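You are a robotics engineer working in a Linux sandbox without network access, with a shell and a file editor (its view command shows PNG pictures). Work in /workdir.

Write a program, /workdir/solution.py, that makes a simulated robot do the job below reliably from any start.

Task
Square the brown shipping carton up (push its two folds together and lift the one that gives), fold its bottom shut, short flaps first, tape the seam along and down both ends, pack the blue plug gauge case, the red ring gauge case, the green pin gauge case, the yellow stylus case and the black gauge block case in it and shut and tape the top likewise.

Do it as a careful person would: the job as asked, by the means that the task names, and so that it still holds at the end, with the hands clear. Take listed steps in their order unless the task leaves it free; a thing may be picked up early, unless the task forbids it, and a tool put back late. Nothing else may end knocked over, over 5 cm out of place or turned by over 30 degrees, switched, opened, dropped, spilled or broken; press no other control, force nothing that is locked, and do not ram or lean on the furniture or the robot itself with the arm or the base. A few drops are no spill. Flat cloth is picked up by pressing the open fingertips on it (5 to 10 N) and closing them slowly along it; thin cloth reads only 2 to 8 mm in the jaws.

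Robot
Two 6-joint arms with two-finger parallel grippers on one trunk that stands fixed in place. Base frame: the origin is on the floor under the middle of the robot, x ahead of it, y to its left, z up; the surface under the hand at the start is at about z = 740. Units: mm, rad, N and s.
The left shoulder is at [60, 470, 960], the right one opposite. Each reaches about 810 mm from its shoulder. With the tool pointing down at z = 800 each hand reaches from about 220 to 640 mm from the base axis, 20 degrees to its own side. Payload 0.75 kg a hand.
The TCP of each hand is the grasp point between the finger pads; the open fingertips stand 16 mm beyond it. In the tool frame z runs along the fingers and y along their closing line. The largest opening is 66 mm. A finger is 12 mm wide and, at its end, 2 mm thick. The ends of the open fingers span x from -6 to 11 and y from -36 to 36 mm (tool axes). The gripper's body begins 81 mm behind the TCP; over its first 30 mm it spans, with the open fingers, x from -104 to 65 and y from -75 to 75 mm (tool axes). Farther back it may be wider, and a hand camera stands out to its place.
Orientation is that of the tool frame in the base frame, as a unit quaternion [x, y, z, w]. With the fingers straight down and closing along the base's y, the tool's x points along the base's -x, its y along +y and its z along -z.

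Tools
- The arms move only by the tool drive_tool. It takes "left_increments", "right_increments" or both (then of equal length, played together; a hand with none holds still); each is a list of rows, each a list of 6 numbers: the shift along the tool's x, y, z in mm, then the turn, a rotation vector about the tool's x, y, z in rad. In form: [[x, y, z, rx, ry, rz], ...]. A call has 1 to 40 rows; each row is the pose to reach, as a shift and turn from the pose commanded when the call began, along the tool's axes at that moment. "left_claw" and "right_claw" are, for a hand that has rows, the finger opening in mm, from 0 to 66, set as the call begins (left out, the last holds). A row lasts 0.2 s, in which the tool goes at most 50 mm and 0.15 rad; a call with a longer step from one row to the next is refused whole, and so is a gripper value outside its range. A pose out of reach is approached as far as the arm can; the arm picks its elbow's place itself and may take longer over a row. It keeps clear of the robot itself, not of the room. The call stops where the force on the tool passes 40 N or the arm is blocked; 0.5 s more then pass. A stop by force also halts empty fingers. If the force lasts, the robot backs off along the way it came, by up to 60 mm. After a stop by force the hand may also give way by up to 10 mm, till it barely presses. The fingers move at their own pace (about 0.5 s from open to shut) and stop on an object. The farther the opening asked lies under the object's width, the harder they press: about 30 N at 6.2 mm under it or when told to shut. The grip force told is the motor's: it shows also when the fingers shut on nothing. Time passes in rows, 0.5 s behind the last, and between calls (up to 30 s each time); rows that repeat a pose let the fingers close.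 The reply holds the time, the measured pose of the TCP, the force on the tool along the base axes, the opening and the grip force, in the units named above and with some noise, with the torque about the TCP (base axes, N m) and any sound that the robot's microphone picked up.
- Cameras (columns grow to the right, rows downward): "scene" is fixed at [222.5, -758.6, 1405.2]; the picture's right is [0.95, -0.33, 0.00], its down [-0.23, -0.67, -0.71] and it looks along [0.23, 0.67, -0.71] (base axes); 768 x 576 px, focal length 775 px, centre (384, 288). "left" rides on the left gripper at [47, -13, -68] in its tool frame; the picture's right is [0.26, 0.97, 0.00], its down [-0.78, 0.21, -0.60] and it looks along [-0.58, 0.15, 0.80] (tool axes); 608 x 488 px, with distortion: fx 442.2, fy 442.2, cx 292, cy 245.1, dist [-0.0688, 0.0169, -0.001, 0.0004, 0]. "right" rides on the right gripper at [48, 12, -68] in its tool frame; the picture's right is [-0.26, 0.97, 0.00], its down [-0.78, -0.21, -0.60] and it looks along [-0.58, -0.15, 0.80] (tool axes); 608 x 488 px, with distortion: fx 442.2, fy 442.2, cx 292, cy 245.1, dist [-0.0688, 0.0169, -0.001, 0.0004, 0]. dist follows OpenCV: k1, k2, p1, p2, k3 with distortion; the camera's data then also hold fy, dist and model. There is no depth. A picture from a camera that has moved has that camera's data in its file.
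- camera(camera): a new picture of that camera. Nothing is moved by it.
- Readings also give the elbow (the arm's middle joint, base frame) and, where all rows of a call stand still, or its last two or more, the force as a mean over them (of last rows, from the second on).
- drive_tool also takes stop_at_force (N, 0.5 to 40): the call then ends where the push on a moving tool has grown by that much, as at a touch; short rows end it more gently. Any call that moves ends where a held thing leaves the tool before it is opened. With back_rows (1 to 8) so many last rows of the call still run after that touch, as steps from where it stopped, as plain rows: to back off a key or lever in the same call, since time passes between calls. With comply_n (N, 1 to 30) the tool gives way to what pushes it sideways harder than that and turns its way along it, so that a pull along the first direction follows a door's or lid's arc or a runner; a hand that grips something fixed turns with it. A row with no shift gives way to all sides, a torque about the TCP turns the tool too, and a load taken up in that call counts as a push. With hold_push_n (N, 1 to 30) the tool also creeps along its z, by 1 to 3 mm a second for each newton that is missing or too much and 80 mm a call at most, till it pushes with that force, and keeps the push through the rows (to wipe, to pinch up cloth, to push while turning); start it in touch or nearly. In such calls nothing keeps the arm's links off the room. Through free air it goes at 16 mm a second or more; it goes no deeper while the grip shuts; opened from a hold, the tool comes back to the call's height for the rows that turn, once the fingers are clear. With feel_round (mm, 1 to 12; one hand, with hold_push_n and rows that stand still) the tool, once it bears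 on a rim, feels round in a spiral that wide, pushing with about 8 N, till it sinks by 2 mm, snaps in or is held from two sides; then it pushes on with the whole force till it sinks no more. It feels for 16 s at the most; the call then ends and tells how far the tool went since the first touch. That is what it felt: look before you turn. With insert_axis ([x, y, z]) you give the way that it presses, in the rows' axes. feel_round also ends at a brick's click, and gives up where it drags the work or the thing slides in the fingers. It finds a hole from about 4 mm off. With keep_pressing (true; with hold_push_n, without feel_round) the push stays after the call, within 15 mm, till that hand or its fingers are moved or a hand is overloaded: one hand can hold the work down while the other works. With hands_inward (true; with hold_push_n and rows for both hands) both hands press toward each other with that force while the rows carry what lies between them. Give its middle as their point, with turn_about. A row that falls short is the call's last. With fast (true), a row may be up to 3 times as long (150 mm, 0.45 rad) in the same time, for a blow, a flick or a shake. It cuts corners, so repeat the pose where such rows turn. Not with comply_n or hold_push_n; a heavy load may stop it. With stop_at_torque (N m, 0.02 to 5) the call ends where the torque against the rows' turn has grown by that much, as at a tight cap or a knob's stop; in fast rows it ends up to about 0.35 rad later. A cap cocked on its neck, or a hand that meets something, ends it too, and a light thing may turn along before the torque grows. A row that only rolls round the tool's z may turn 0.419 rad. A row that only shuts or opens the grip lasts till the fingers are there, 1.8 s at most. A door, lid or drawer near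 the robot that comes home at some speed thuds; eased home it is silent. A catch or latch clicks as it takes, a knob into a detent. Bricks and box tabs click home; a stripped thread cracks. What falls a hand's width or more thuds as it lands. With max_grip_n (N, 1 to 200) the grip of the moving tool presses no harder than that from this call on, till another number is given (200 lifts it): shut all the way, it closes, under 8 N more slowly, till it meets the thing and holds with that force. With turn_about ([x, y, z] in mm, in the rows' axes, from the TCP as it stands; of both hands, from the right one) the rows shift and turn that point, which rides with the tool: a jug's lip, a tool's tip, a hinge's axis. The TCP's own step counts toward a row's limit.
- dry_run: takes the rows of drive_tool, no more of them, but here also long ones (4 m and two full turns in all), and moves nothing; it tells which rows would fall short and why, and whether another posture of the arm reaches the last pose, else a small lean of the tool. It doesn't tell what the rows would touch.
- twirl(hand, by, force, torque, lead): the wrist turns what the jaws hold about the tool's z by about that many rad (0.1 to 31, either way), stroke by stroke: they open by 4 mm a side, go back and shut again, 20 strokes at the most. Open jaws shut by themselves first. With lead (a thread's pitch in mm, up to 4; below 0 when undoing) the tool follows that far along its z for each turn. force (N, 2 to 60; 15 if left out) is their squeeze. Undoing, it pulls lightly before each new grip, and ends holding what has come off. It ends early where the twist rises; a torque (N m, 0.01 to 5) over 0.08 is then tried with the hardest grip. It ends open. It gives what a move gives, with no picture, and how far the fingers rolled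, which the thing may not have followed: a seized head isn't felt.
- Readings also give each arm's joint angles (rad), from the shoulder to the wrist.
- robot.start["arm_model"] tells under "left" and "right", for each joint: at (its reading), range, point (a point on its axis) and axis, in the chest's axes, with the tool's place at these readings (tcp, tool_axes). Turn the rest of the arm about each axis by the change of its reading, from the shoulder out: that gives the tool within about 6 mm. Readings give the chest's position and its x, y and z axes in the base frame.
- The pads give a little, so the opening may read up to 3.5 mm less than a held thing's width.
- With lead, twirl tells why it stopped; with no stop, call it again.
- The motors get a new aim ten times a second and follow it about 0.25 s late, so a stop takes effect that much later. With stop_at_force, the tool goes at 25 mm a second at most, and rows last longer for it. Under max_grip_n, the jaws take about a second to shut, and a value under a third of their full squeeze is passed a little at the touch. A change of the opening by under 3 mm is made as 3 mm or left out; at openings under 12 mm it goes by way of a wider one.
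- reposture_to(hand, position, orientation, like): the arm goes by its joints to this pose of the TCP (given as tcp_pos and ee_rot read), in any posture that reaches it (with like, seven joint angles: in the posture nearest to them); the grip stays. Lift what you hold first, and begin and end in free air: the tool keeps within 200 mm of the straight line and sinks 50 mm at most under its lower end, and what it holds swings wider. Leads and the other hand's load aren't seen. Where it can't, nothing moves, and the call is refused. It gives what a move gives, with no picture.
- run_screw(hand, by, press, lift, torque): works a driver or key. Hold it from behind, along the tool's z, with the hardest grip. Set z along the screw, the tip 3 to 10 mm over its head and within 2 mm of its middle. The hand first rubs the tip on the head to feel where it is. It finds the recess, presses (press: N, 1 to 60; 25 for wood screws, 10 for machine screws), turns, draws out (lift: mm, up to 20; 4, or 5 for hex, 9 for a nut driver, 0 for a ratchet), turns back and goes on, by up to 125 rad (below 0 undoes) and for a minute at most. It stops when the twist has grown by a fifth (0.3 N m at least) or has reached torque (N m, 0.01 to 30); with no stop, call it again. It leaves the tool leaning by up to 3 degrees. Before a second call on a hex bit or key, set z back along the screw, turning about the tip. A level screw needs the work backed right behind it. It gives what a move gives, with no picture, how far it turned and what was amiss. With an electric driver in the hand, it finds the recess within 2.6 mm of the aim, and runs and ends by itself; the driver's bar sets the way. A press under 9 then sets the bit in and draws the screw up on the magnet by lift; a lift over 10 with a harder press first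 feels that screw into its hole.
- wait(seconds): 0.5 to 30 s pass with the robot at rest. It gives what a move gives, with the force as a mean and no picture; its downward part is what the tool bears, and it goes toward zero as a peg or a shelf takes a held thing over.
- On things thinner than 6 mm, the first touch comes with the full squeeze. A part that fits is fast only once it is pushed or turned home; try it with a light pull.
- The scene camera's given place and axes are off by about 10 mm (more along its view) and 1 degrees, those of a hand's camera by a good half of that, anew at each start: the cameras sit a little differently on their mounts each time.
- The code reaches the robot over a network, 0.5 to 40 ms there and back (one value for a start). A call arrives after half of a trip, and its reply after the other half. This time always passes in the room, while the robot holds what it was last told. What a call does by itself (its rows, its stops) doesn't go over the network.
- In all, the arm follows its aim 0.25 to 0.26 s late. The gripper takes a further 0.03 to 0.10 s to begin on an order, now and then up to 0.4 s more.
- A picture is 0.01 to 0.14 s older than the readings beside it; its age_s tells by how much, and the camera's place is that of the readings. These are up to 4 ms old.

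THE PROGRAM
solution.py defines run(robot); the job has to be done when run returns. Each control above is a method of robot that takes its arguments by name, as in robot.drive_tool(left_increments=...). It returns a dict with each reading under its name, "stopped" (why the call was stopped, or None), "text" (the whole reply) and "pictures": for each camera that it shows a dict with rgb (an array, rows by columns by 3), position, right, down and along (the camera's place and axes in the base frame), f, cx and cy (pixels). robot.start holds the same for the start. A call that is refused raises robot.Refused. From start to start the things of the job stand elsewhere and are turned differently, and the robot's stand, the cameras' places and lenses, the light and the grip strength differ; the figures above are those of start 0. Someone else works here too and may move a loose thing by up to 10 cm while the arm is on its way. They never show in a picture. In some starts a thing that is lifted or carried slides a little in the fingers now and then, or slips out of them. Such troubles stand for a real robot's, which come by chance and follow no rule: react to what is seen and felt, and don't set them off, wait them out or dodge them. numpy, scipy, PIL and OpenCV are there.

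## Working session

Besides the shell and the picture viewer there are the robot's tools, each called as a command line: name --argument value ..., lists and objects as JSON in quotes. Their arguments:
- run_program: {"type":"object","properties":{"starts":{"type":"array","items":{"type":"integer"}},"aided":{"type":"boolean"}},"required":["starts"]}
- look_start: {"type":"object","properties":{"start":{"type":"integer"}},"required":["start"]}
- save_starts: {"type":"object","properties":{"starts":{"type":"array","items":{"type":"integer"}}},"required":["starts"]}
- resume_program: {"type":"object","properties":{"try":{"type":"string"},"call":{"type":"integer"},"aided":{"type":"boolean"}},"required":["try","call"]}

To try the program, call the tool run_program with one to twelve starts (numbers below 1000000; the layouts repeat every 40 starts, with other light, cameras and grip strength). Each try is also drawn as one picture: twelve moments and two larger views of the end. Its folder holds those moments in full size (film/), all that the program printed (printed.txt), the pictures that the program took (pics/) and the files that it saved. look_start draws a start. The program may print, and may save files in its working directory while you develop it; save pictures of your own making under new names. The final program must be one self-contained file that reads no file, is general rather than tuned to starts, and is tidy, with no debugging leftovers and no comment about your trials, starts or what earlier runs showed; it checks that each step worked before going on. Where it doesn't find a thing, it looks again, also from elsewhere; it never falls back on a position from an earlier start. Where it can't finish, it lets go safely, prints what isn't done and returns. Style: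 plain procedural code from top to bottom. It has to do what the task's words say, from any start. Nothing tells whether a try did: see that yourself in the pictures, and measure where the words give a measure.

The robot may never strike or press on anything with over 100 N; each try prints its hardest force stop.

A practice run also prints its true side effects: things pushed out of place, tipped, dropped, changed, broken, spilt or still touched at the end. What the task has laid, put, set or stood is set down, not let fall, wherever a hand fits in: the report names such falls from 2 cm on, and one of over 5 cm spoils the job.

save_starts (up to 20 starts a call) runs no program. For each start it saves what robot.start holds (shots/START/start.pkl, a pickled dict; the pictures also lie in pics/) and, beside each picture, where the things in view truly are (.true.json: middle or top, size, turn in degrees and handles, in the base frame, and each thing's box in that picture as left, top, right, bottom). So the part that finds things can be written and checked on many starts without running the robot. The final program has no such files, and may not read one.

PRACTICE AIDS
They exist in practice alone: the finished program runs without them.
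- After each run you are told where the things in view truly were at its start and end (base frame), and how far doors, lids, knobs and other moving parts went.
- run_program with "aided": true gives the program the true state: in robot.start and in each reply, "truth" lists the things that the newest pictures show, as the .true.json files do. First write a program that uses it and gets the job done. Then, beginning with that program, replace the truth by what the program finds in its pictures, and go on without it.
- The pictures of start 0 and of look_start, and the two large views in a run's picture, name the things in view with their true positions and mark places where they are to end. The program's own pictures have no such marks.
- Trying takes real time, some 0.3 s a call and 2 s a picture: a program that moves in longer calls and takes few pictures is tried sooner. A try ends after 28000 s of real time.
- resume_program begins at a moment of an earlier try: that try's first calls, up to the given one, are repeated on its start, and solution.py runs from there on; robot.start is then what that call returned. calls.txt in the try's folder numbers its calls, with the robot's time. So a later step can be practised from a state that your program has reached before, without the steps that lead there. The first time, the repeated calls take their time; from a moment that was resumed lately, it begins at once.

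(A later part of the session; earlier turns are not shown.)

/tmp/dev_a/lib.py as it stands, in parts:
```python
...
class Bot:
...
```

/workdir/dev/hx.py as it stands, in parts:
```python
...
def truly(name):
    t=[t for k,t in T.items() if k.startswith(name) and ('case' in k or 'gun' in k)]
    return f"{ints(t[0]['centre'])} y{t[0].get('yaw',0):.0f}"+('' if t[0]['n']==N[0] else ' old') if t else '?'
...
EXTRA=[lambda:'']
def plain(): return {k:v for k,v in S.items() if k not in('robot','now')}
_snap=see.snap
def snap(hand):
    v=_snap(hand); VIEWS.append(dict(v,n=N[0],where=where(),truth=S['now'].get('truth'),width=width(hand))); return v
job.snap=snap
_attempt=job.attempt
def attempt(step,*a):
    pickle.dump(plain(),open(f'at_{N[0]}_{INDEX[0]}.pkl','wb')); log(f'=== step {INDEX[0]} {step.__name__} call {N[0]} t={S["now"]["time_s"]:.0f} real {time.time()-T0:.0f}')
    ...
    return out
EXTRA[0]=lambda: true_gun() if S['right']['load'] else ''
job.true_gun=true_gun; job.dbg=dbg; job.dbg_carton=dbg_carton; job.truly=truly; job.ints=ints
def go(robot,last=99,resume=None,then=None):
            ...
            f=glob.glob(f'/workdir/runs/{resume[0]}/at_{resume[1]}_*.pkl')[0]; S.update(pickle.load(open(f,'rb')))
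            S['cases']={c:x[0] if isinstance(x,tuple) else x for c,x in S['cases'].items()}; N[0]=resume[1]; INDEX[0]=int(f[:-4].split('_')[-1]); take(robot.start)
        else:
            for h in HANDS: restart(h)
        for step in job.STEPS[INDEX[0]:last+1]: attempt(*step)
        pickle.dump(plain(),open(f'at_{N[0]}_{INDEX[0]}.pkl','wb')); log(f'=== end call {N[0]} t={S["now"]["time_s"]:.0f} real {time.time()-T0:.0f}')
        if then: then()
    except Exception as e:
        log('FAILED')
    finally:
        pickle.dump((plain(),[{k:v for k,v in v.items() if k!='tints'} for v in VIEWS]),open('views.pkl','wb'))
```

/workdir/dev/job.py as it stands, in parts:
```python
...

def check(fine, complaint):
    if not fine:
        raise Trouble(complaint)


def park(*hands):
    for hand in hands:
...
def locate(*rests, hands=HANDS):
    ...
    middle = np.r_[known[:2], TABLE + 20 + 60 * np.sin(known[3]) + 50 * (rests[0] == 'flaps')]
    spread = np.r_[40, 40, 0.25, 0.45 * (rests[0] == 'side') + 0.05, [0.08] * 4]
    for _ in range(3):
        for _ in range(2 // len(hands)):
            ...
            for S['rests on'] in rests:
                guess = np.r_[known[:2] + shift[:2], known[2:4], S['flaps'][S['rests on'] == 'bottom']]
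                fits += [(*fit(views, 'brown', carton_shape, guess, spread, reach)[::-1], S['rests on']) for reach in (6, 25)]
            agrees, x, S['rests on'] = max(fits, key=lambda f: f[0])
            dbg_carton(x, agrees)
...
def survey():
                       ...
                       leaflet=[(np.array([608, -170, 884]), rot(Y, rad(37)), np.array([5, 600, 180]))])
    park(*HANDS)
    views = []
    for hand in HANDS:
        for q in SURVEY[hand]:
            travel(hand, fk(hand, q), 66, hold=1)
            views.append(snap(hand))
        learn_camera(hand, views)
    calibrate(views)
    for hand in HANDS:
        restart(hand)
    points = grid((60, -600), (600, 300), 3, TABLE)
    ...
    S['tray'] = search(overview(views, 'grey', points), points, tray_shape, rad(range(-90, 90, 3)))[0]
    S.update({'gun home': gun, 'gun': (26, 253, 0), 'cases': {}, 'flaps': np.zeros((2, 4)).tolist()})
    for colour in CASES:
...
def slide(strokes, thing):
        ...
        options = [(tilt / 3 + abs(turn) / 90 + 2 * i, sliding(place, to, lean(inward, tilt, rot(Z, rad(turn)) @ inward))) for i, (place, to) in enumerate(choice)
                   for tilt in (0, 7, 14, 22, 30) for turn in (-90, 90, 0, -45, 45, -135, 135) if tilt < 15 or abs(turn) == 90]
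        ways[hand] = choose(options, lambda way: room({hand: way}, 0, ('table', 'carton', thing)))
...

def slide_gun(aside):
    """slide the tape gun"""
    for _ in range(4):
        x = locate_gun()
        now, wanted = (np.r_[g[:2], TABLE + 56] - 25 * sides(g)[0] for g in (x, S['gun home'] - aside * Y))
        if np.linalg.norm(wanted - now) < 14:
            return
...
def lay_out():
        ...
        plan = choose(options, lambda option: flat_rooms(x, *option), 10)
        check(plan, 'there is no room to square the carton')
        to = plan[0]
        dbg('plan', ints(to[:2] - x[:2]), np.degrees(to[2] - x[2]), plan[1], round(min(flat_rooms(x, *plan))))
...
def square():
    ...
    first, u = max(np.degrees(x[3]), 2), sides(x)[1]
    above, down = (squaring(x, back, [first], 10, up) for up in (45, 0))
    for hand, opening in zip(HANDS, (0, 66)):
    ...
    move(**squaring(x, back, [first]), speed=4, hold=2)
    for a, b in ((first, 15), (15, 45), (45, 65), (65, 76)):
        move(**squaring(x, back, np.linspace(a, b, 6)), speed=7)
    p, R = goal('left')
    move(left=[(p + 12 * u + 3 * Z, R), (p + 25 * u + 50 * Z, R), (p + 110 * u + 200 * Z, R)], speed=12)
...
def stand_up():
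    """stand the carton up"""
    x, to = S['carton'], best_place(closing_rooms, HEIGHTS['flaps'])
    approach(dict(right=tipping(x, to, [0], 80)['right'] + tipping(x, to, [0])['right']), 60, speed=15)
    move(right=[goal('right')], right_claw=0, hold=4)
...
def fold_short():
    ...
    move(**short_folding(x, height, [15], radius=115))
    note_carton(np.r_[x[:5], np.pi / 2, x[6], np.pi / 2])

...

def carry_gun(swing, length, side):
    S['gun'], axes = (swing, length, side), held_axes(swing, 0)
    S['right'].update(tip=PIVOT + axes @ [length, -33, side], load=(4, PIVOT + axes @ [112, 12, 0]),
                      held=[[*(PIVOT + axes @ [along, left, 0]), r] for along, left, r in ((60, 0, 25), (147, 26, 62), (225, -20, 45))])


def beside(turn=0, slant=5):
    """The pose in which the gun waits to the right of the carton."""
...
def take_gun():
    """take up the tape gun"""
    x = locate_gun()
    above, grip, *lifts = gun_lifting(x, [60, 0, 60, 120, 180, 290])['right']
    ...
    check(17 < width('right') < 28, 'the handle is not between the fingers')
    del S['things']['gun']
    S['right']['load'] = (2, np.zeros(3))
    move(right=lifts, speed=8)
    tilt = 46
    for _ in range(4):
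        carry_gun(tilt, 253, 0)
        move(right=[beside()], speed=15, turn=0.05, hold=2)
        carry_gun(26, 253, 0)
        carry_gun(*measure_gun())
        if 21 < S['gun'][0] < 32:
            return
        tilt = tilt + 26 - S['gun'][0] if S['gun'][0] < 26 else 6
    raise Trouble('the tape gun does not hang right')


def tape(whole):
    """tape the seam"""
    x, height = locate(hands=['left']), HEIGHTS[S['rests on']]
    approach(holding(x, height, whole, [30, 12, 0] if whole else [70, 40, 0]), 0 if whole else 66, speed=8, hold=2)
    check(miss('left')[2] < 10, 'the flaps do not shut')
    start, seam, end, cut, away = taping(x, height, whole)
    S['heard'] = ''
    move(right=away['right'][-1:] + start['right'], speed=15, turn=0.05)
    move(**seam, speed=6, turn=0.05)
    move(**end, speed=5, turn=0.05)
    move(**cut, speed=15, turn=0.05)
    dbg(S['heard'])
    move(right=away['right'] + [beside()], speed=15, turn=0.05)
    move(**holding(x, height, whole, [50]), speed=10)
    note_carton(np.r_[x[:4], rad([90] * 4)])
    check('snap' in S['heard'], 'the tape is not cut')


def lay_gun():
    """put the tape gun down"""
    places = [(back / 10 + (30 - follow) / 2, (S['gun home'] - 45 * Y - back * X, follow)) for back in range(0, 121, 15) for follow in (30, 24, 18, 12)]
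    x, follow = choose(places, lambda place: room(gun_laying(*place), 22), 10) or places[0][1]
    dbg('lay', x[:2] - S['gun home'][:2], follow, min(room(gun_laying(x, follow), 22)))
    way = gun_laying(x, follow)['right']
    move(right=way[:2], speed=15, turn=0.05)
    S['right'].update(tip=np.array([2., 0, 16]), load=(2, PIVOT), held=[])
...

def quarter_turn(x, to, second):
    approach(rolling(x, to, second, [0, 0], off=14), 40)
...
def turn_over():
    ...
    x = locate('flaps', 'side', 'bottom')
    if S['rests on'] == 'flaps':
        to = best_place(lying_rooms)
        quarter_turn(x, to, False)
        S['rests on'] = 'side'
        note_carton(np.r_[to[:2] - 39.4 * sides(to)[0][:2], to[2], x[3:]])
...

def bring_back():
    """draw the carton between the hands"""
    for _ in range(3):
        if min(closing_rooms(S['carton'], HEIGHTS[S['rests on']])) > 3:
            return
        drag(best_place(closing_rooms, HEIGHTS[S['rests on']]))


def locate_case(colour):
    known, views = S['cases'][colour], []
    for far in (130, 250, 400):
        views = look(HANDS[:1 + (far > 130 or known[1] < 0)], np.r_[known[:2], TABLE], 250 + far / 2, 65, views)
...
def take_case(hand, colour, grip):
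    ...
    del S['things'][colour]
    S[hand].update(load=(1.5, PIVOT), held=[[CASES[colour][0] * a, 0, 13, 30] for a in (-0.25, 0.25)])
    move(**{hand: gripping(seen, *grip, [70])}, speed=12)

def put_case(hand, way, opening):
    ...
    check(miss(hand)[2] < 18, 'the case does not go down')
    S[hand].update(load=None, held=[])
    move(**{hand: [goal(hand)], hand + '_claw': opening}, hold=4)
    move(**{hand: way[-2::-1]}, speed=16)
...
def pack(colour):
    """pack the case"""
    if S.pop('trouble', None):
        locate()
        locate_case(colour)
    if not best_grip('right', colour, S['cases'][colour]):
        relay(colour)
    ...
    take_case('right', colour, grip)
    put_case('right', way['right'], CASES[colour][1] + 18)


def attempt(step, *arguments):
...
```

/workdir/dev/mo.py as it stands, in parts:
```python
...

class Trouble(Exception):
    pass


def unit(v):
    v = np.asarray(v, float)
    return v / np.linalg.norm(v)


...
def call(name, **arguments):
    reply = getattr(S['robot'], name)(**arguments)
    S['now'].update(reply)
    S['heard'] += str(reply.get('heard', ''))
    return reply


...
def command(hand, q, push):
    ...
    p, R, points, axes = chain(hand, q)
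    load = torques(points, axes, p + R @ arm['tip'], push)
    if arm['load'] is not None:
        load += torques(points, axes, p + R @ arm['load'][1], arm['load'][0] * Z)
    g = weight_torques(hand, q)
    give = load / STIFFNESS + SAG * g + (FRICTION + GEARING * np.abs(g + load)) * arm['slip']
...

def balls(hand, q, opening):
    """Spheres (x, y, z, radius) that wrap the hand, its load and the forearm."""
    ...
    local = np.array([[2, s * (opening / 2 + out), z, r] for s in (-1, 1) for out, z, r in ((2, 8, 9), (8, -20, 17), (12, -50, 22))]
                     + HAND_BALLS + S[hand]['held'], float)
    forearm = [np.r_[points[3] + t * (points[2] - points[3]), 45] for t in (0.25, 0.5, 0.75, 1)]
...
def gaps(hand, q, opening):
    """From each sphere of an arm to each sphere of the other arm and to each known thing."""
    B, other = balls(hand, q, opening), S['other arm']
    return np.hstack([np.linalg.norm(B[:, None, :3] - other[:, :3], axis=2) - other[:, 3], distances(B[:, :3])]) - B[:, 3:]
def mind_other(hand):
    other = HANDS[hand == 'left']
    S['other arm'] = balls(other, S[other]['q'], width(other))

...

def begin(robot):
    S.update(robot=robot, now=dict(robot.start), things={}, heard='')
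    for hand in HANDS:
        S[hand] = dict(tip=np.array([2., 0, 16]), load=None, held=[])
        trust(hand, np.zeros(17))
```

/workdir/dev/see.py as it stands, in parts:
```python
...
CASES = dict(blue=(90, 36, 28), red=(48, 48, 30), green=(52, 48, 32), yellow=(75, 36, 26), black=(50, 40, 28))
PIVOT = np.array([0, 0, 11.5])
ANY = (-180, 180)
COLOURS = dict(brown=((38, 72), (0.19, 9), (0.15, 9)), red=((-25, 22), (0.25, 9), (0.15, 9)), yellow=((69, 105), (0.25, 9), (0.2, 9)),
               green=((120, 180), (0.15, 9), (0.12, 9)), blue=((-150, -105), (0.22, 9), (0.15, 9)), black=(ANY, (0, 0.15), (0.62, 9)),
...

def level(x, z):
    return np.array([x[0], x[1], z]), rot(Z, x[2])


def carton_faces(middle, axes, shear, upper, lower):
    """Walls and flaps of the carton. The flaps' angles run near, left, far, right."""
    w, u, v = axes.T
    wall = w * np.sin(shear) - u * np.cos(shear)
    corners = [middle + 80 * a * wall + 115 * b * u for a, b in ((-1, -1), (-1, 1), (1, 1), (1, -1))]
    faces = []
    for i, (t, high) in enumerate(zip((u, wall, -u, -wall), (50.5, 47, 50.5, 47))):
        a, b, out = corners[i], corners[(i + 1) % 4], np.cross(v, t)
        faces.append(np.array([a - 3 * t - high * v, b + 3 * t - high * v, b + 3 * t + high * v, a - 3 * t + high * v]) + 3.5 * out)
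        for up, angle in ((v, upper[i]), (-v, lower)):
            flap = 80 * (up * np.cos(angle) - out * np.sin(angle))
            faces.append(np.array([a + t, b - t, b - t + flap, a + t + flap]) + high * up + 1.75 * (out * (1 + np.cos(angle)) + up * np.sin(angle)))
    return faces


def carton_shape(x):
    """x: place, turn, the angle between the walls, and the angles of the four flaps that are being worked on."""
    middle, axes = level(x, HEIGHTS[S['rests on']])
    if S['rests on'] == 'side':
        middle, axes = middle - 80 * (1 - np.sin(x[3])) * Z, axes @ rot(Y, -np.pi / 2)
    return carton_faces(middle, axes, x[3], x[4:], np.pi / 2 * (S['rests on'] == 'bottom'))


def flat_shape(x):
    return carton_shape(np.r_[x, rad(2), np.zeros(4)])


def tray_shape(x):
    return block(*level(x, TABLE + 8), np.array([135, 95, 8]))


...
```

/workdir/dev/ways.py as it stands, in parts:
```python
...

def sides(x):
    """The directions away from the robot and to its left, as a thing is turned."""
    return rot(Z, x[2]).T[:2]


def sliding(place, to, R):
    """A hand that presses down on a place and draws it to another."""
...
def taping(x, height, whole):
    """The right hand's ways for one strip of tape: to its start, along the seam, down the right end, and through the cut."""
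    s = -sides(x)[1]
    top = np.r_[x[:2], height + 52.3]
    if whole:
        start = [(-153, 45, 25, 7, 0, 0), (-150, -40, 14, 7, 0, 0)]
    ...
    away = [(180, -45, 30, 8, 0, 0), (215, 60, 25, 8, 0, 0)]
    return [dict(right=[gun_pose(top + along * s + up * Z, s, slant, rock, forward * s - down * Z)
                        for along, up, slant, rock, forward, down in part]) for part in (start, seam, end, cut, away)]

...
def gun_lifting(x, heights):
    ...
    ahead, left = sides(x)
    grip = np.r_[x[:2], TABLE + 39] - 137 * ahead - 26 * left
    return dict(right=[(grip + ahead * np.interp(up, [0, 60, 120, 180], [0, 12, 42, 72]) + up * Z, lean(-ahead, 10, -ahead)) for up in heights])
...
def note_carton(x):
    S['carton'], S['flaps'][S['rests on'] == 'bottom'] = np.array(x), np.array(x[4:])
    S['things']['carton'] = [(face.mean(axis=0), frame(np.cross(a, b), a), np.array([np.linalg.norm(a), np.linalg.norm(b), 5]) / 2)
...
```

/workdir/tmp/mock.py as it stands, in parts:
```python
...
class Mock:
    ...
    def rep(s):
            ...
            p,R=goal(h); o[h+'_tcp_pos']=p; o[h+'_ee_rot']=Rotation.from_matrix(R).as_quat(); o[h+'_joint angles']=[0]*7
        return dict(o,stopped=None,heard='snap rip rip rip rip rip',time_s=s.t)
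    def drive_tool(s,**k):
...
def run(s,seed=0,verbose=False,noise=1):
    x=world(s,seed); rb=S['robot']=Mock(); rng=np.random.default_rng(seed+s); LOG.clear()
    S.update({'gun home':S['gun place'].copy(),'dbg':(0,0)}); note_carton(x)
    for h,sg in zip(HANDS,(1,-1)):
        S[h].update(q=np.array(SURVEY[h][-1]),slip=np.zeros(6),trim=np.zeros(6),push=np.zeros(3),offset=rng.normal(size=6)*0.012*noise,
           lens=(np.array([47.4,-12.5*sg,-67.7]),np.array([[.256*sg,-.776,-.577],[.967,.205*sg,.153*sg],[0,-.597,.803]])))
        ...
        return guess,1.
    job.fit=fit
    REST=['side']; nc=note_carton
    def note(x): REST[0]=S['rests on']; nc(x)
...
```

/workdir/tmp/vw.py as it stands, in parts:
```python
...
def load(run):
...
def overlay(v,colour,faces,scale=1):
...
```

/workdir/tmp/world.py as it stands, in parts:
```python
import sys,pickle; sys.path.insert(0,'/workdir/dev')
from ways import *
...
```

```bash
cd /workdir; mkdir -p old/v1; cp dev/{mo,see,ways,job,hx}.py old/v1/
python3 - <<'E'
import re
def sub(f,a,b,n=1):
    s=open(f).read(); assert s.count(a)>=1,(f,a); open(f,'w').write(s.replace(a,b) if n==0 else s.replace(a,b,n))
M,SE,W,J=['/workdir/dev/%s.py'%k for k in('mo','see','ways','job')]
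sub(M,'''def begin(robot):
    S.update(robot=robot, now=dict(robot.start), things={}, heard='')
    for hand in HANDS:
        S[hand] = dict(tip=np.array([2., 0, 16]), load=None, held=[])
        trust(hand, np.zeros(17))''','''def carry(hand, tip=(2, 0, 16), load=(0, PIVOT), held=(), undo=None):
    """Notes a hand's working point, the weight and middle of its load, the spheres that wrap this, and how to set it down again."""
    S[hand].update(tip=np.array(tip, float), load=load, held=list(held), undo=undo)


def begin(robot):
    S.update(robot=robot, now=dict(robot.start), things={}, heard='', tries=0, left={}, right={})
    for hand in HANDS:
        carry(hand)
        trust(hand, np.zeros(17))''')
sub(M,'''    load = torques(points, axes, p + R @ arm['tip'], push)
    if arm['load'] is not None:
        load += torques(points, axes, p + R @ arm['load'][1], arm['load'][0] * Z)
''','''    load = torques(points, axes, p + R @ arm['tip'], push) + torques(points, axes, p + R @ arm['load'][1], arm['load'][0] * Z)
''')
sub(M,"S = {}\n","PIVOT = np.array([0, 0, 11.5])\nS = {}\n")
sub(SE,"PIVOT = np.array([0, 0, 11.5])\n","")
sub(M,'''class Trouble(Exception):
    pass
''','''class Trouble(Exception):
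    pass


def check(fine, complaint):
    if not fine:
        raise Trouble(complaint)
''')
sub(J,'''def check(fine, complaint):
    if not fine:
        raise Trouble(complaint)


''','')
sub(M,'''    reply = getattr(S['robot'], name)(**arguments)
''','''    try:
        reply = getattr(S['robot'], name)(**arguments)
    except S['robot'].Refused as refusal:
        raise Trouble(str(refusal))
''')
# seeing: seam
sub(SE,'''def level(x, z):
    return np.array([x[0], x[1], z]), rot(Z, x[2])
''','''def level(x, z):
    return np.array([x[0], x[1], z]), rot(Z, x[2])


def sides(x):
    """The directions away from the robot and to its left, as a thing is turned."""
    return rot(Z, x[2]).T[:2]


def top_of(x):
    return np.r_[x[:2], HEIGHTS[S['rests on']] + 52.3]


def on_seam(views, x):
    """The figures of the shut carton, shifted and turned onto the dark line between its flaps if this shows."""
    w, u = sides(x)
    along, across = np.meshgrid(np.arange(-110., 110), np.arange(-20, 20.1, 0.5))
    reds = [sample(v, np.float32(v['rgb'][..., 0]), top_of(x) + u * along[..., None] + w * across[..., None]) for v in views]
    dark = np.mean([np.clip(1 - red / (np.median(red, axis=0) + 1), 0, 0.3) for red in reds], axis=0)
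    score, shift, turn = max((dark[np.int32(40.5 + 2 * (shift - turn * along[0])), np.arange(220)].mean(), shift, turn)
                             for shift in np.arange(-10, 10.1, 0.5) for turn in np.arange(-0.08, 0.081, 0.005))
    dbg('seam', score, shift, np.degrees(turn))
    return x + np.r_[shift * w[:2], turn, np.zeros(5)] * (score > 0.05)


def tape_tint(view, x):
    """How much redder than the board beside it the strip's place is, in steps from the right end over the top to the left end."""
    w, u = sides(x)
    along, across = np.meshgrid(np.arange(-8.5, 9) * 19.3, np.arange(-44., 45, 2))
    points = top_of(x) + u * np.clip(along, -118.5, 118.5)[..., None] - Z * np.maximum(np.abs(along) - 116, 0)[..., None] + w * across[..., None]
    rgb = sample(view, cv2.GaussianBlur(np.float32(view['rgb']), (0, 0), 1), points) + 4
    red, off = np.log(rgb[..., 0] / rgb[..., 1]), np.abs(across[:, 0])
    return np.median(red[off < 16], axis=0) - np.median(red[off > 31], axis=0)
''')
sub(W,'''def sides(x):
    """The directions away from the robot and to its left, as a thing is turned."""
    return rot(Z, x[2]).T[:2]


''','')
sub(W,'''    s = -sides(x)[1]
    top = np.r_[x[:2], height + 52.3]
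''','''    w, s = sides(x)[0], -sides(x)[1]
    top = np.r_[x[:2], height + 52.3]
''')
sub(W,'''    return [dict(right=[gun_pose(top + along * s + up * Z, s, slant, rock, forward * s - down * Z)
                        for along, up, slant, rock, forward, down in part]) for part in (start, seam, end, cut, away)]''',
'''    drift = ([-135, -110], [2, 5.5]) if whole else ([20, 60, 118, 132], [0, -3, -3, 0])
    return [dict(right=[gun_pose(top + along * s + up * Z - np.interp(along, *drift) * w, s, slant, rock, forward * s - down * Z)
                        for along, up, slant, rock, forward, down in part]) for part in (start, seam, end, cut, away)]''')
sub(W,"- 137 * ahead","- 132 * ahead")
sub(J,"253","248",0)
sub(J,'''    spread = np.r_[40, 40, 0.25, 0.45 * (rests[0] == 'side') + 0.05, [0.08] * 4]
''','''    shut = S['flaps'] > 1.5
    shears = [known[3], 0.3, 0.8, 1.4] if S['tries'] and rests[0] == 'side' and not shut.any() else [known[3]]
''')
sub(J,'''                guess = np.r_[known[:2] + shift[:2], known[2:4], S['flaps'][S['rests on'] == 'bottom']]
                fits += [(*fit(views, 'brown', carton_shape, guess, spread, reach)[::-1], S['rests on']) for reach in (6, 25)]
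''','''                end = int(S['rests on'] == 'bottom')
                spread = np.r_[40, 40, 0.25, 0.01 if shut.any() else 0.5 if S['rests on'] == 'side' else 0.05, np.where(shut[end], 0.003, 0.1)]
                fits += [(*fit(views, 'brown', carton_shape, np.r_[known[:3] + shift, shear, S['flaps'][end]], spread, reach)[::-1], S['rests on'])
                         for shear in shears for reach in (6, 25)]
''')
sub(J,'''                note_carton(x)
                return x
    raise Trouble('the carton is not''','''                note_carton(on_seam(views, x) if x[4] > 1.5 and S['rests on'] != 'side' else x)
                return S['carton']
    S['rests on'] = rests[0]
    raise Trouble('the carton is not''')
sub(J,"np.zeros((2, 4)).tolist()","np.zeros((2, 4))")
sub(W,"S['flaps'][S['rests on'] == 'bottom'] = np.array(x), np.array(x[4:])","S['flaps'][int(S['rests on'] == 'bottom')] = np.array(x), x[4:]")
sub(J,"(0, 7, 14, 22, 30)","(0, 7, 14, 22, 30, 38)")
sub(J,'''def slide_gun(aside):
    """slide the tape gun"""
    for _ in range(4):
        x = locate_gun()
        now, wanted = (np.r_[g[:2], TABLE + 56] - 25 * sides(g)[0] for g in (x, S['gun home'] - aside * Y))
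''','''def gun_rest():
    """A place beside the gun's own, clear of the work, and the lean with which the hand can lay the gun down there."""
    places = [(abs(x[0] - S['gun place'][0]) / 10 + (30 - follow) / 2, (x, follow))
              for x in S['gun home'] - 45 * Y + np.outer(range(-75, 46, 15), X) for follow in (30, 24, 18, 12)]
    place = choose(places, lambda place: room(gun_laying(*place), 22, ('carton', 'table', 'gun')), 10)
    check(place, 'there is no room to lay the tape gun down')
    dbg('lay', place[0][:2] - S['gun home'][:2], place[1], min(room(gun_laying(*place), 22, ('carton', 'table', 'gun'))))
    return place


def slide_gun(home):
    """slide the tape gun"""
    to = S['gun home'] if home else gun_rest()[0]
    for _ in range(4):
        x = locate_gun()
        now, wanted = (np.r_[g[:2], TABLE + 56] - 25 * sides(g)[0] for g in (x, to))
''')
sub(J,'''        check(plan, 'there is no room to square the carton')
''','''        if x[3] > 0.5:
            return x, plan[1] if plan else 0
        check(plan, 'there is no room to square the carton')
''')
sub(J,'''    above, down = (squaring''','''    if first > 76:
        return
    above, down = (squaring''')
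sub(J,'''    for a, b in ((first, 15), (15, 45), (45, 65), (65, 76)):
        move(**squaring(x, back, np.linspace(a, b, 6)), speed=7)
''','''    stages = [first] + [angle for angle in (15, 45, 65, 76) if angle >= first]
    for a, b in zip(stages, stages[1:]):
        move(**squaring(x, back, np.linspace(a, b, 6)), speed=7)
''')
sub(J,'''    x, to = S['carton'], best_place(closing_rooms, HEIGHTS['flaps'])
''','''    if S['rests on'] == 'flaps':
        return
    x, to = S['carton'], best_place(closing_rooms, HEIGHTS['flaps'])
''')
sub(J,"note_carton(np.r_[x[:5], np.pi / 2, x[6], np.pi / 2])","note_carton(np.r_[x[:3], rad(88), x[4], np.pi / 2, x[6], np.pi / 2])")
s=open(J).read()
a=s.index('def carry_gun('); b=s.index('def beside(')
s=s[:a]+'''def carry_gun(swing, length, side):
    S['gun'], axes = (swing, length, side), held_axes(swing, 0)
    carry('right', PIVOT + axes @ [length, -33, side], (4, PIVOT + axes @ [112, 12, 0]),
          [[*(PIVOT + axes @ [along, left, 0]), r] for along, left, r in ((60, 0, 25), (147, 26, 62), (225, -20, 45))], lay_gun)


'''+s[b:]
a=s.index("    del S['things']['gun']"); b=s.index('def quarter_turn(')
s=s[:a]+'''    del S['things']['gun']
    carry('right', load=(2, PIVOT), undo=lay_gun)
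    move(right=lifts, speed=8)


def hang_gun(tilt):
    """Tilts the hand till the gun hangs at the right angle to it."""
    for _ in range(4):
        carry_gun(tilt, 248, 0)
        move(right=[beside()], speed=15, turn=0.05, hold=2)
        carry_gun(26, 248, 0)
        carry_gun(*measure_gun())
        if 21 < S['gun'][0] < 32:
            return
        tilt = max(tilt, 40) + 26 - S['gun'][0] if S['gun'][0] < 26 else 6
    raise Trouble('the tape gun does not hang right')


def listen(way, speed):
    S['heard'] = ''
    move(**way, speed=speed, turn=0.05)
    return S['heard']


def strip(whole):
    """Lays a strip of tape from the left end, or from the middle, along the seam and down the right end."""
    x, height = locate(hands=['left']), HEIGHTS[S['rests on']]
    approach(holding(x, height, whole, [30, 12, 0] if whole else [70, 40, 0]), 0 if whole else 66, speed=8, hold=2)
    check(miss('left')[2] < 10, 'the flaps do not shut')
    start, seam, end, cut, away = taping(x, height, whole)
    move(right=away['right'][-1:] + start['right'], speed=15, turn=0.05)
    on_top, on_end, at_cut = listen(seam, 6), listen(end, 5), listen(cut, 15)
    move(right=away['right'] + [beside()], speed=15, turn=0.05)
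    move(**holding(x, height, whole, [50]), speed=10)
    dbg('heard', on_top, '|', on_end, '|', at_cut)
    check(on_top.count('rip') > (8 if whole else 2) and 'rip' in on_end and 'snap' not in on_top, 'the tape does not stick all along')
    check('snap' in on_end + at_cut, 'the tape is not cut')
    note_carton(np.r_[x[:4], rad([90] * 4)])


def lay_gun():
    travel('right', beside(), speed=15, turn=0.05)
    x, follow = gun_rest()
    way = gun_laying(x, follow)['right']
    move(right=way[:2], speed=15, turn=0.05)
    carry('right', load=(2, PIVOT), undo=lay_gun)
    move(right=way[2:], speed=10, turn=0.06)
    carry('right')
    move(right=way[-1:], right_claw=50, hold=3)
    move(right=[(way[-1][0] + 90 * Z, way[-1][1])])
    note_gun(x)


def tape_up():
    """tape the seam"""
    take_gun()
    hang_gun(46)
    strip(False)
    hang_gun(26)
    strip(True)
    lay_gun()
    locate_gun()
    x = locate()
    u = sides(x)[1]
    for hand, o in zip(HANDS, (u, -u)):
        view, = look([hand], top_of(x) + 60 * o, 330, 42, [dict(eye=top_of(x) + 400 * rot(Z, a) @ o + 250 * Z) for a in (1.4, 2.4, -2.4, -1.4)])[-1:]
        dbg('tint', view['eye'] - top_of(x), 100 * tape_tint(view, x))


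'''+s[b:]
s=s.replace('''    S[hand].update(load=(1.5, PIVOT), held=[[CASES[colour][0] * a, 0, 13, 30] for a in (-0.25, 0.25)])
''','''    carry(hand, load=(1.5, PIVOT), held=[[CASES[colour][0] * a, 0, 13, 30] for a in (-0.25, 0.25)],
          undo=lambda: put_case(hand, gripping(seen, *grip, [70, 12, 0]), 66))
''').replace("    S[hand].update(load=None, held=[])\n","    carry(hand)\n").replace('''    if S.pop('trouble', None):
        locate()
        locate_case(colour)
''','''    if S['tries']:
        locate_case(colour)
''').replace('''    put_case('right', way['right'], CASES[colour][1] + 18)
''','''    put_case('right', way['right'], CASES[colour][1] + 18)
    snap('right')
''')
a=s.index('def attempt(')
s=s[:a]+'''def finish():
    """take the hands clear"""
    park(*HANDS)


def draw_back(hand):
    """Takes a hand away from what it touches; fingers that carry nothing are opened a little first."""
    restart(hand)
    if not S[hand]['undo'] or width(hand) < 15:
        carry(hand)
        move(**{hand: [goal(hand)], hand + '_claw': min(max(width(hand), 0) + 12, 66)}, hold=2)
    mind_other(hand)
    (p, R), first = goal(hand), np.minimum(gaps(hand, S[hand]['q'], width(hand)), 10)
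    way = choose([(-(back + up) / 10, [(p - back * R[:, 2], R), (p - back * R[:, 2] + up * Z, R)]) for back in (0, 25, 50) for up in (0, 40, 80, 150)],
                 lambda way: [min(margin(hand, *pose) + 3, (gaps(hand, ik(hand, *pose), width(hand)) - first).min() + 10) for pose in way], 5)
    move(**{hand: way or [(p, R)]}, speed=12)


def set_down(hand):
    if S[hand]['undo']:
        S[hand]['undo']()


def recover():
    """After a step went wrong: frees the hands, sets down what they hold, and looks how the carton is."""
    for action in (draw_back, set_down, park):
        for hand in HANDS[::-1]:
            with suppress(Trouble):
                action(hand)
    if 'carton' in S:
        with suppress(Trouble):
            locate(*dict.fromkeys([S['rests on'], 'side', 'bottom' if S['flaps'][0, 0] > 1.5 else 'flaps']))


def attempt(step, *arguments):
    for S['tries'] in range(4):
        try:
            step(*arguments)
            return True
        except Trouble as trouble:
            print(f'Trouble while trying to {step.__doc__.format(*arguments)}: {trouble}')
            recover()
    return False


CLOSING = [(bring_back,), (fold_short,), (fold_long,), (tape_up,)]
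STEPS = [(survey,), (slide_gun, False), (square,), (stand_up,), *CLOSING, (turn_over,), (spread,), (make_room,), *[(pack, colour) for colour in CASES],
         *CLOSING, (slide_gun, True), (finish,)]


def run(robot):
    begin(robot)
    for done, step in enumerate(STEPS):
        if not attempt(*step):
            print('Not done: ' + '; '.join(step.__doc__.format(*arguments) for step, *arguments in STEPS[done:]))
            return
    print('The carton is packed and taped.')
'''
s=s.replace('from ways import *','from contextlib import suppress\nfrom ways import *').replace('"""pack the case"""','"""pack the {} case"""')
s=s.replace('''    park(*HANDS)
    views = []
    for hand in HANDS:
        for q in SURVEY[hand]:
            travel(hand, fk(hand, q), 66, hold=1)
''','''    for hand in HANDS:
        restart(hand)
    park(*HANDS)
    views = []
    for hand in HANDS:
        for q in SURVEY[hand]:
            travel(hand, fk(hand, q + np.random.default_rng(len(views) + S['tries']).uniform(-0.08, 0.08, 6) * bool(S['tries'])), 66, hold=1)
''')
s=s.replace('''    """take up the tape gun"""\n''','')
open(J,'w').write(s)
H='/workdir/dev/hx.py'
sub(H,"EXTRA[0]=lambda: true_gun() if S['right']['load'] else ''","EXTRA[0]=lambda: true_gun() if S['right']['load'][0]>1.9 else ''")
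sub(H,"job.true_gun=true_gun;","see.dbg=dbg; job.true_gun=true_gun;")
sub(H,"t=[t for k,t in T.items() if k.startswith(name) and ('case' in k or 'gun' in k)]","t=[t for k,t in T.items() if k.startswith(name) and ('gun' if 'tape' in name else 'case') in k]")
sub(H,"""            S['cases']={c:x[0] if isinstance(x,tuple) else x for c,x in S['cases'].items()}; N[0]""","            N[0]")
sub(H,'''        else:
            for h in HANDS: restart(h)
        for step in job.STEPS[INDEX[0]:last+1]: attempt(*step)
''','''        for step in job.STEPS[INDEX[0]:last+1]:
            if not attempt(*step): log('GAVE UP'); return
''')
sub(H,"        log('FAILED')","        log('FAILED',traceback.format_exc())")
sub(H,"def plain(): return {k:v for k,v in S.items() if k not in('robot','now')}","def plain(): return {k:dict(v,undo=None) if k in HANDS else v for k,v in S.items() if k not in('robot','now')}")
sub(H,"v=_snap(hand); VIEWS.append(dict(v,n=N[0],where=where(),truth=S['now'].get('truth'),width=width(hand))); return v","v=_snap(hand); pickle.dump(dict(v,n=N[0],where=where(),truth=S['now'].get('truth'),width=width(hand),rests=S.get('rests on'),carton=S.get('carton')),open(f'view_{N[0]:04d}.pkl','wb')); return v")
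sub(H,"""pickle.dump((plain(),[{k:v for k,v in v.items() if k!='tints'} for v in VIEWS]),open('views.pkl','wb'))""","pickle.dump(plain(),open('last.pkl','wb'))")
sub('/workdir/tmp/vw.py',"""    s,V=pickle.load(open(glob.glob(f'/workdir/runs/{run}/views.pkl')[0],'rb')); S.clear()""","""    d=glob.glob(f'/workdir/runs/{run}')[0]; s=pickle.load(open(d+'/last.pkl','rb')); V=[pickle.load(open(f,'rb')) for f in sorted(glob.glob(d+'/view_*.pkl'))]; S.clear()""")
sub('/workdir/tmp/world.py','S["flaps"]=[[0]*4]*2','S["flaps"]=np.zeros((2,4))')
sub('/workdir/tmp/mock.py',"heard='snap rip rip rip rip rip'","heard='snap' if any(f.function=='listen' and f.frame.f_locals['speed']==15 for f in inspect.stack(0)) else 'rip '*9")
sub('/workdir/tmp/mock.py',"    job.fit=fit\n","    job.fit=fit; job.on_seam=lambda v,x:x; job.tape_tint=lambda v,x:np.ones(18)\n")
E
df -h /workdir | tail -1; du -sh runs tmp; cd tmp; timeout 500 python3 mock.py 38
```

```text
/dev/vda        252G  3.6G   78G   5% /
1.7G	runs
302M	tmp
1 slide_gun 13 0
2 square 80 1
3 stand_up 20 1Traceback (most recent call last):
  File "/workdir/tmp/mock.py", line 64, in <module>
    print(run(int(s),verbose=len(sys.argv)==2),'|','; '.join(LOG),flush=True)
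          ~~~^^^^^^^^^^^^^^^^^^^^^^^^^^^^^^^^^
  File "/workdir/tmp/mock.py", line 57, in run
    try: step(*a)
         ~~~~^^^^
  File "/workdir/dev/job.py", line 450, in bring_back
    if min(closing_rooms(S['carton'], HEIGHTS[S['rests on']])) > 3:
       ~~~^^^^^^^^^^^^^^^^^^^^^^^^^^^^^^^^^^^^^^^^^^^^^^^^^^^^
  File "/workdir/dev/ways.py", line 251, in closing_rooms
    yield from room(rolling(x, x, False, [0], off=12), 40)
                    ~~~~~~~^^^^^^^^^^^^^^^^^^^^^^^^^^
  File "/workdir/dev/ways.py", line 131, in rolling
    now = x[:3] + (to - x[:3]) * angle / 90
                   ~~~^~~~~~~
ValueError: operands could not be broadcast together with shapes (8,) (3,) 
```

```bash
cd /workdir; cat > tmp/ed.py <<'E'
def sub(f,a,b,n=1):
    f='/workdir/dev/%s.py'%f if '/' not in f else f
    s=open(f).read(); assert s.count(a)>=1,(f,a); open(f,'w').write(s.replace(a,b) if n==0 else s.replace(a,b,n))
def between(f,a,b,new):
    f='/workdir/dev/%s.py'%f if '/' not in f else f
    s=open(f).read(); i=s.index(a); j=s.index(b,i+1) if b else len(s); open(f,'w').write(s[:i]+new+s[j:])
E
cd tmp; python3 - <<'E'
from ed import *
sub('ways',"(to - x[:3])","(to[:3] - x[:3])",0)
between('job','def bring_back','def locate_case','''def bring_back():
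    """draw the carton between the hands"""
    height = HEIGHTS[S['rests on']]
    to = best_place(closing_rooms, height)
    for _ in range(3):
        if min(closing_rooms(S['carton'], height)) > min(8, *closing_rooms(to, height)) - 8:
            return
        drag(to)


''')
E
timeout 500 python3 mock.py 38; (python3 mock.py $(seq 0 19) > mock.log 2>&1 &) ; python3 mock.py $(seq 20 39) > mock2.log 2>&1; sleep 20; cat mock.log mock2.log | cut -c1-200 | grep -v ' ok '; cat mock.log mock2.log | wc -l
```

```text
1 slide_gun 13 0
2 square 80 1
3 stand_up 20 1
4 bring_back 0 1
5 fold_short 36 1
6 fold_long 43 2
38 FAIL 7 tape_up[] there is no room to lay the tape gun down ['tape_up:368', 'lay_gun:350', 'gun_rest:149'] T340 cpu2 | lay [0 -45] 30 8; plan [-15 -20] 0 0 10; plan [0 0] 0 0 10; place [385 -165 0] 20; place [385 -165 0] 20
0 FAIL 7 tape_up[] there is no room to lay the tape gun down ['tape_up:368', 'lay_gun:350', 'gun_rest:149'] T346 cpu3 | lay [15 -45] 30 11; plan [-45 -40] 0 8 9; plan [0 0] 0 8 9; place [385 -165 0] 2
1 FAIL 7 tape_up[] there is no room to lay the tape gun down ['tape_up:368', 'lay_gun:350', 'gun_rest:149'] T346 cpu3 | lay [-60 -45] 18 17; plan [-90 -60] 0 0 12; plan [0 0] 0 0 12; place [400 -165 0
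2 FAIL 7 tape_up[] there is no room to lay the tape gun down ['tape_up:368', 'lay_gun:350', 'gun_rest:149'] T351 cpu4 | lay [0 -45] 30 10; plan [-105 -60] 24 0 12; plan [0 0] 0 0 12; place [400 -165 0
3 FAIL 7 tape_up[] there is no room to lay the tape gun down ['tape_up:368', 'lay_gun:350', 'gun_rest:149'] T343 cpu3 | lay [0 -45] 30 14; plan [-75 -30] 0 0 12; plan [0 0] 0 0 12; place [385 -165 0] 
4 FAIL 7 tape_up[] there is no room to lay the tape gun down ['tape_up:368', 'lay_gun:350', 'gun_rest:149'] T335 cpu2 | lay [-30 -45] 18 17; plan [0 0] 0 0 4; place [385 -165 0] 12; place [385 -165 0]
5 FAIL 7 tape_up[] there is no room to lay the tape gun down ['tape_up:368', 'lay_gun:350', 'gun_rest:149'] T345 cpu3 | lay [15 -45] 18 10; plan [-60 -40] 0 0 12; plan [0 0] 0 0 12; place [385 -165 0]
6 FAIL 7 tape_up[] there is no room to lay the tape gun down ['tape_up:368', 'lay_gun:350', 'gun_rest:149'] T334 cpu2 | lay [15 -45] 30 13; plan [0 0] 0 0 9; place [385 -165 0] 20; place [385 -165 0] 
8 FAIL 7 tape_up[] there is no room to lay the tape gun down ['tape_up:368', 'lay_gun:350', 'gun_rest:149'] T338 cpu3 | lay [0 -45] 24 1; plan [-15 -10] 0 0 12; plan [0 0] 0 0 12; place [355 -135 0] 1
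9 FAIL 7 tape_up[] there is no room to lay the tape gun down ['tape_up:368', 'lay_gun:350', 'gun_rest:149'] T348 cpu3 | lay [-30 -45] 18 18; plan [-60 -30] 0 8 13; plan [0 0] 0 8 13; place [385 -165 0
10 FAIL 7 tape_up[] there is no room to lay the tape gun down ['tape_up:368', 'lay_gun:350', 'gun_rest:149'] T334 cpu2 | lay [30 -45] 30 13; plan [0 0] 0 0 9; place [370 -195 0] 16; place [370 -195 0]
11 FAIL 7 tape_up[] there is no room to lay the tape gun down ['tape_up:368', 'lay_gun:350', 'gun_rest:149'] T335 cpu2 | lay [45 -45] 18 5; plan [0 0] 0 0 7; place [385 -165 0] 21; place [385 -165 0] 
12 FAIL 7 tape_up[] there is no room to lay the tape gun down ['tape_up:368', 'lay_gun:350', 'gun_rest:149'] T347 cpu3 | lay [-15 -45] 18 19; plan [-75 -40] 0 0 13; plan [0 0] 0 0 13; place [385 -165 
13 FAIL 2 square[] the left hand has no room to slide the carton ['square:189', 'lay_out:182', 'slide:138'] T22 cpu1 | lay [-45 -45] 30 10; plan [-90 -50] 24 16 8
14 FAIL 19 tape_up[] there is no room to lay the tape gun down ['tape_up:368', 'lay_gun:350', 'gun_rest:149'] T999 cpu11 | lay [0 -45] 30 22; plan [-105 -30] 0 0 11; plan [0 0] 0 0 11; place [385 -165
15 FAIL 7 tape_up[] there is no room to lay the tape gun down ['tape_up:368', 'lay_gun:350', 'gun_rest:149'] T350 cpu3 | lay [0 -45] 30 23; plan [-90 0] 0 8 8; plan [0 0] 0 8 8; place [340 -210 0] 17;
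16 FAIL 7 tape_up[] there is no room to lay the tape gun down ['tape_up:368', 'lay_gun:350', 'gun_rest:149'] T359 cpu3 | lay [-15 -45] 30 17; plan [-60 -20] 12 0 8; plan [0 0] 0 0 8; place [385 -165 0
17 FAIL 7 tape_up[] there is no room to lay the tape gun down ['tape_up:368', 'lay_gun:350', 'gun_rest:149'] T344 cpu4 | lay [30 -45] 30 12; plan [-75 -40] 0 0 3; plan [0 0] 0 0 3; place [385 -165 0] 
18 FAIL 2 square[] the left hand has no room to slide the carton ['square:189', 'lay_out:182', 'slide:138'] T20 cpu1 | lay [-30 -45] 30 14; plan [-105 -30] 12 8 10
19 FAIL 7 tape_up[] there is no room to lay the tape gun down ['tape_up:368', 'lay_gun:350', 'gun_rest:149'] T345 cpu2 | lay [0 -45] 24 10; plan [0 -20] 0 0 10; plan [0 0] 0 0 10; place [385 -165 0] 2
20 FAIL 7 tape_up[] there is no room to lay the tape gun down ['tape_up:368', 'lay_gun:350', 'gun_rest:149'] T347 cpu3 | lay [0 -45] 30 14; plan [-75 -10] 0 0 7; plan [0 0] 0 0 7; place [385 -180 0] 1
21 FAIL 7 tape_up[] there is no room to lay the tape gun down ['tape_up:368', 'lay_gun:350', 'gun_rest:149'] T333 cpu2 | lay [30 -45] 30 18; plan [0 0] 0 0 4; place [385 -180 0] 17; place [385 -180 0]
23 FAIL 7 tape_up[] there is no room to lay the tape gun down ['tape_up:368', 'lay_gun:350', 'gun_rest:149'] T337 cpu2 | lay [0 -45] 30 17; plan [0 0] 0 8 7; place [385 -165 0] 20; place [385 -165 0] 
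24 FAIL 7 tape_up[] there is no room to lay the tape gun down ['tape_up:368', 'lay_gun:350', 'gun_rest:149'] T343 cpu3 | lay [30 -45] 18 9; plan [-30 -40] 0 0 10; plan [0 0] 0 0 10; place [385 -165 0]
25 FAIL 1 slide_gun[False] there is no room to lay the tape gun down ['slide_gun:156', 'gun_rest:149'] T0 cpu0 | 
26 FAIL 1 slide_gun[False] there is no room to lay the tape gun down ['slide_gun:156', 'gun_rest:149'] T0 cpu0 | 
27 FAIL 1 slide_gun[False] there is no room to lay the tape gun down ['slide_gun:156', 'gun_rest:149'] T0 cpu0 | 
28 FAIL 7 tape_up[] there is no room to lay the tape gun down ['tape_up:368', 'lay_gun:350', 'gun_rest:149'] T345 cpu2 | lay [15 -45] 18 10; plan [-15 -20] 0 0 10; plan [0 0] 0 0 10; place [385 -165 0
29 FAIL 7 tape_up[] there is no room to lay the tape gun down ['tape_up:368', 'lay_gun:350', 'gun_rest:149'] T354 cpu3 | lay [45 -45] 30 2; plan [15 -20] 12 0 11; plan [0 0] 0 0 11; place [385 -165 0]
30 FAIL 7 tape_up[] there is no room to lay the tape gun down ['tape_up:368', 'lay_gun:350', 'gun_rest:149'] T329 cpu2 | lay [30 -45] 24 1; plan [0 0] 0 0 5; place [370 -150 0] 17; place [370 -150 0] 
31 FAIL 7 tape_up[] there is no room to lay the tape gun down ['tape_up:368', 'lay_gun:350', 'gun_rest:149'] T342 cpu3 | lay [0 -45] 18 10; plan [-60 -30] 0 0 11; plan [0 0] 0 0 11; place [385 -165 0]
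32 FAIL 7 tape_up[] there is no room to lay the tape gun down ['tape_up:368', 'lay_gun:350', 'gun_rest:149'] T328 cpu2 | lay [45 -45] 24 6; plan [0 0] 0 0 4; place [370 -165 0] 19; place [370 -165 0] 
34 FAIL 7 tape_up[] there is no room to lay the tape gun down ['tape_up:368', 'lay_gun:350', 'gun_rest:149'] T342 cpu3 | lay [0 -45] 30 15; plan [-45 -60] 0 0 9; plan [0 0] 0 0 9; place [370 -150 0] 1
35 FAIL 1 slide_gun[False] there is no room to lay the tape gun down ['slide_gun:156', 'gun_rest:149'] T0 cpu0 | 
36 FAIL 7 tape_up[] there is no room to lay the tape gun down ['tape_up:368', 'lay_gun:350', 'gun_rest:149'] T335 cpu2 | lay [0 -45] 24 9; plan [0 0] 0 8 9; place [385 -165 0] 20; place [385 -165 0] 2
37 FAIL 7 tape_up[] there is no room to lay the tape gun down ['tape_up:368', 'lay_gun:350', 'gun_rest:149'] T346 cpu3 | lay [0 -45] 24 10; plan [-45 -30] 0 0 12; plan [0 0] 0 0 12; place [385 -165 0]
38 FAIL 7 tape_up[] there is no room to lay the tape gun down ['tape_up:368', 'lay_gun:350', 'gun_rest:149'] T340 cpu2 | lay [0 -45] 30 8; plan [-15 -20] 0 0 10; plan [0 0] 0 0 10; place [385 -165 0] 
39 FAIL 7 tape_up[] there is no room to lay the tape gun down ['tape_up:368', 'lay_gun:350', 'gun_rest:149'] T345 cpu2 | lay [0 -45] 24 6; plan [-15 -20] 0 0 10; plan [0 0] 0 0 10; place [385 -165 0] 
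40
```

```bash
cd /workdir/tmp; python3 - <<'E'
from ed import *
sub('mo',"def balls(hand, q, opening):","def balls(hand, q, opening, held=()):")
sub('mo',"+ HAND_BALLS + S[hand]['held'], float)","+ HAND_BALLS + list(held), float)")
sub('mo',"B, other = balls(hand, q, opening), S['other arm']","B, other = balls(hand, q, opening, S[hand]['held']), S['other arm']")
sub('mo',"balls(other, S[other]['q'], width(other))","balls(other, S[other]['q'], width(other), S[other]['held'])")
E
cat > p7.py <<'E'
from p6 import *
for s in map(int,sys.argv[1:]):
    x=world(s); g=S['gun place']-45*Y; print(s,g[:2].round(),np.degrees(g[2]).round(),'edge',round(S['edge']))
    for b in (0,30,60,90): print('   ',b,[why(gun_laying(g+b*X,f),22,('carton','table','gun')) for f in (30,18,12)], why(gun_lifting(g+b*X,[0,60,120,180,290]),54,('carton','table','gun')))
E
python3 p7.py 25 26 27 35 8 30; python3 p8.py 13 18
```

```text
25 [ 367. -557.] -10.0 edge 145
    0 [(-16, 'r', 8, 'stand2'), (-16, 'r', 8, 'stand2'), (-16, 'r', 8, 'stand2')] (-13, 'r', 0, 'stand9')
    30 [(-12, 'r', 8, 'stand9'), (-12, 'r', 8, 'stand9'), (-12, 'r', 8, 'stand9')] (-13, 'r', 0, 'stand9')
    60 [(-7, 'r', 8, 'stand9'), (-7, 'r', 8, 'stand9'), (-7, 'r', 8, 'stand9')] (4, 'r', 0, '-5')
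    90 [(-5, 'r', 3, '-5'), (6, 'r', 8, '-5'), (6, 'r', 8, '-5')] (8, 'r', 0, '-5')
26 [ 378. -578.] -0.0 edge 139
    0 [(-12, 'r', 8, 'stand9'), (-12, 'r', 8, 'stand9'), (-12, 'r', 8, 'stand9')] (-13, 'r', 0, 'stand9')
    30 [(-12, 'r', 8, 'stand9'), (-12, 'r', 8, 'stand9'), (-12, 'r', 8, 'stand9')] (-6, 'r', 0, 'stand9')
    60 [(4, 'r', 8, 'stand11'), (4, 'r', 8, 'stand11'), (4, 'r', 8, 'stand11')] (10, 'r', 0, 'clutter1')
    90 [(15, 'r', 8, '-5'), (15, 'r', 8, '-5'), (15, 'r', 8, '-5')] (10, 'r', 0, 'clutter1')
27 [ 381. -374.] -9.0 edge 113
    0 [(-12, 'r', 8, 'stand9'), (-12, 'r', 8, 'stand9'), (-12, 'r', 8, 'stand9')] (-13, 'r', 0, 'stand9')
    30 [(-12, 'r', 8, 'stand9'), (-12, 'r', 8, 'stand9'), (-12, 'r', 8, 'stand9')] (-6, 'r', 0, 'stand9')
    60 [(5, 'r', 8, 'stand11'), (5, 'r', 8, 'stand11'), (5, 'r', 8, 'stand11')] (11, 'r', 0, '-5')
    90 [(13, 'r', 8, '-5'), (13, 'r', 8, '-5'), (13, 'r', 8, '-5')] (15, 'r', 0, '-5')
35 [ 471. -474.] 13.0 edge 246
    0 [(-4, 'r', 8, 'clutter1'), (-4, 'r', 8, 'clutter1'), (-4, 'r', 8, 'clutter1')] (-14, 'r', 0, 'clutter1')
    30 [(-4, 'r', 8, 'clutter1'), (-4, 'r', 8, 'clutter1'), (-4, 'r', 8, 'clutter1')] (-14, 'r', 0, 'clutter1')
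    60 [(-4, 'r', 8, 'clutter1'), (-4, 'r', 8, 'clutter1'), (-4, 'r', 8, 'clutter1')] (-14, 'r', 0, 'clutter1')
    90 [(-4, 'r', 8, 'clutter1'), (-4, 'r', 8, 'clutter1'), (-4, 'r', 8, 'clutter1')] (-14, 'r', 0, 'clutter1')
8 [ 440. -434.] -5.0 edge 140
    0 [(-2, 'r', 3, '-5'), (2, 'r', 8, '-5'), (2, 'r', 8, '-5')] (4, 'r', 0, '-5')
    30 [(-3, 'r', 3, '-5'), (7, 'r', 8, '-5'), (7, 'r', 8, '-5')] (9, 'r', 0, '-5')
    60 [(-4, 'r', 3, '-5'), (11, 'r', 8, '-5'), (11, 'r', 8, '-5')] (14, 'r', 0, '-5')
    90 [(-5, 'r', 3, '-5'), (16, 'r', 8, '-5'), (16, 'r', 8, '-5')] (19, 'r', 0, '-5')
30 [ 415. -466.] -8.0 edge 160
    0 [(-12, 'r', 8, 'stand9'), (-12, 'r', 8, 'stand9'), (-12, 'r', 8, 'stand9')] (-2, 'r', 0, 'stand9')
    30 [(-8, 'r', 3, '-5'), (2, 'r', 8, '-5'), (2, 'r', 8, '-5')] (4, 'r', 0, '-5')
    60 [(-8, 'r', 3, '-5'), (7, 'r', 8, '-5'), (7, 'r', 8, '-5')] (9, 'r', 0, '-5')
    90 [(-8, 'r', 3, '-5'), (12, 'r', 8, '-5'), (12, 'r', 8, '-5')] (14, 'r', 0, '-5')
13 [ 449. -275.] -30.0 edge 288.39641254184886 tray [485.    67.    -0.03]
(-100, 165) [444. -82. 749.] ((8, 'l', 3, '+2'), 30, 90)
(-50, 170) [ 490. -103.  749.] ((-5, 'l', 3, '+2'), 38, 90)
(0, 175) [ 536. -124.  749.] ((-30, 'l', 3, 'reach'), 38, 180)
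(-100, 100) [ 412. -139.  749.] ((-2, 'l', 3, '+2'), 38, 90)
(-110, 40) [ 373. -186.  749.] ((-25, 'l', 3, '+2'), 38, 180)
18 [ 460. -292.] -12.0 edge 276.30108984142953 tray [478.   54.   -0.1]
(-100, 165) [ 396. -110.  749.] ((11, 'l', 2, 'green7'), 38, 90)
(-50, 170) [ 446. -116.  749.] ((2, 'l', 3, '+2'), 38, 90)
(0, 175) [ 496. -121.  749.] ((-25, 'l', 3, '+2'), 38, 180)
(-100, 100) [ 383. -174.  749.] ((-25, 'l', 3, '+2'), 38, 180)
(-110, 40) [ 360. -230.  749.] ((-51, 'l', 3, 'reach'), 38, 180)
```

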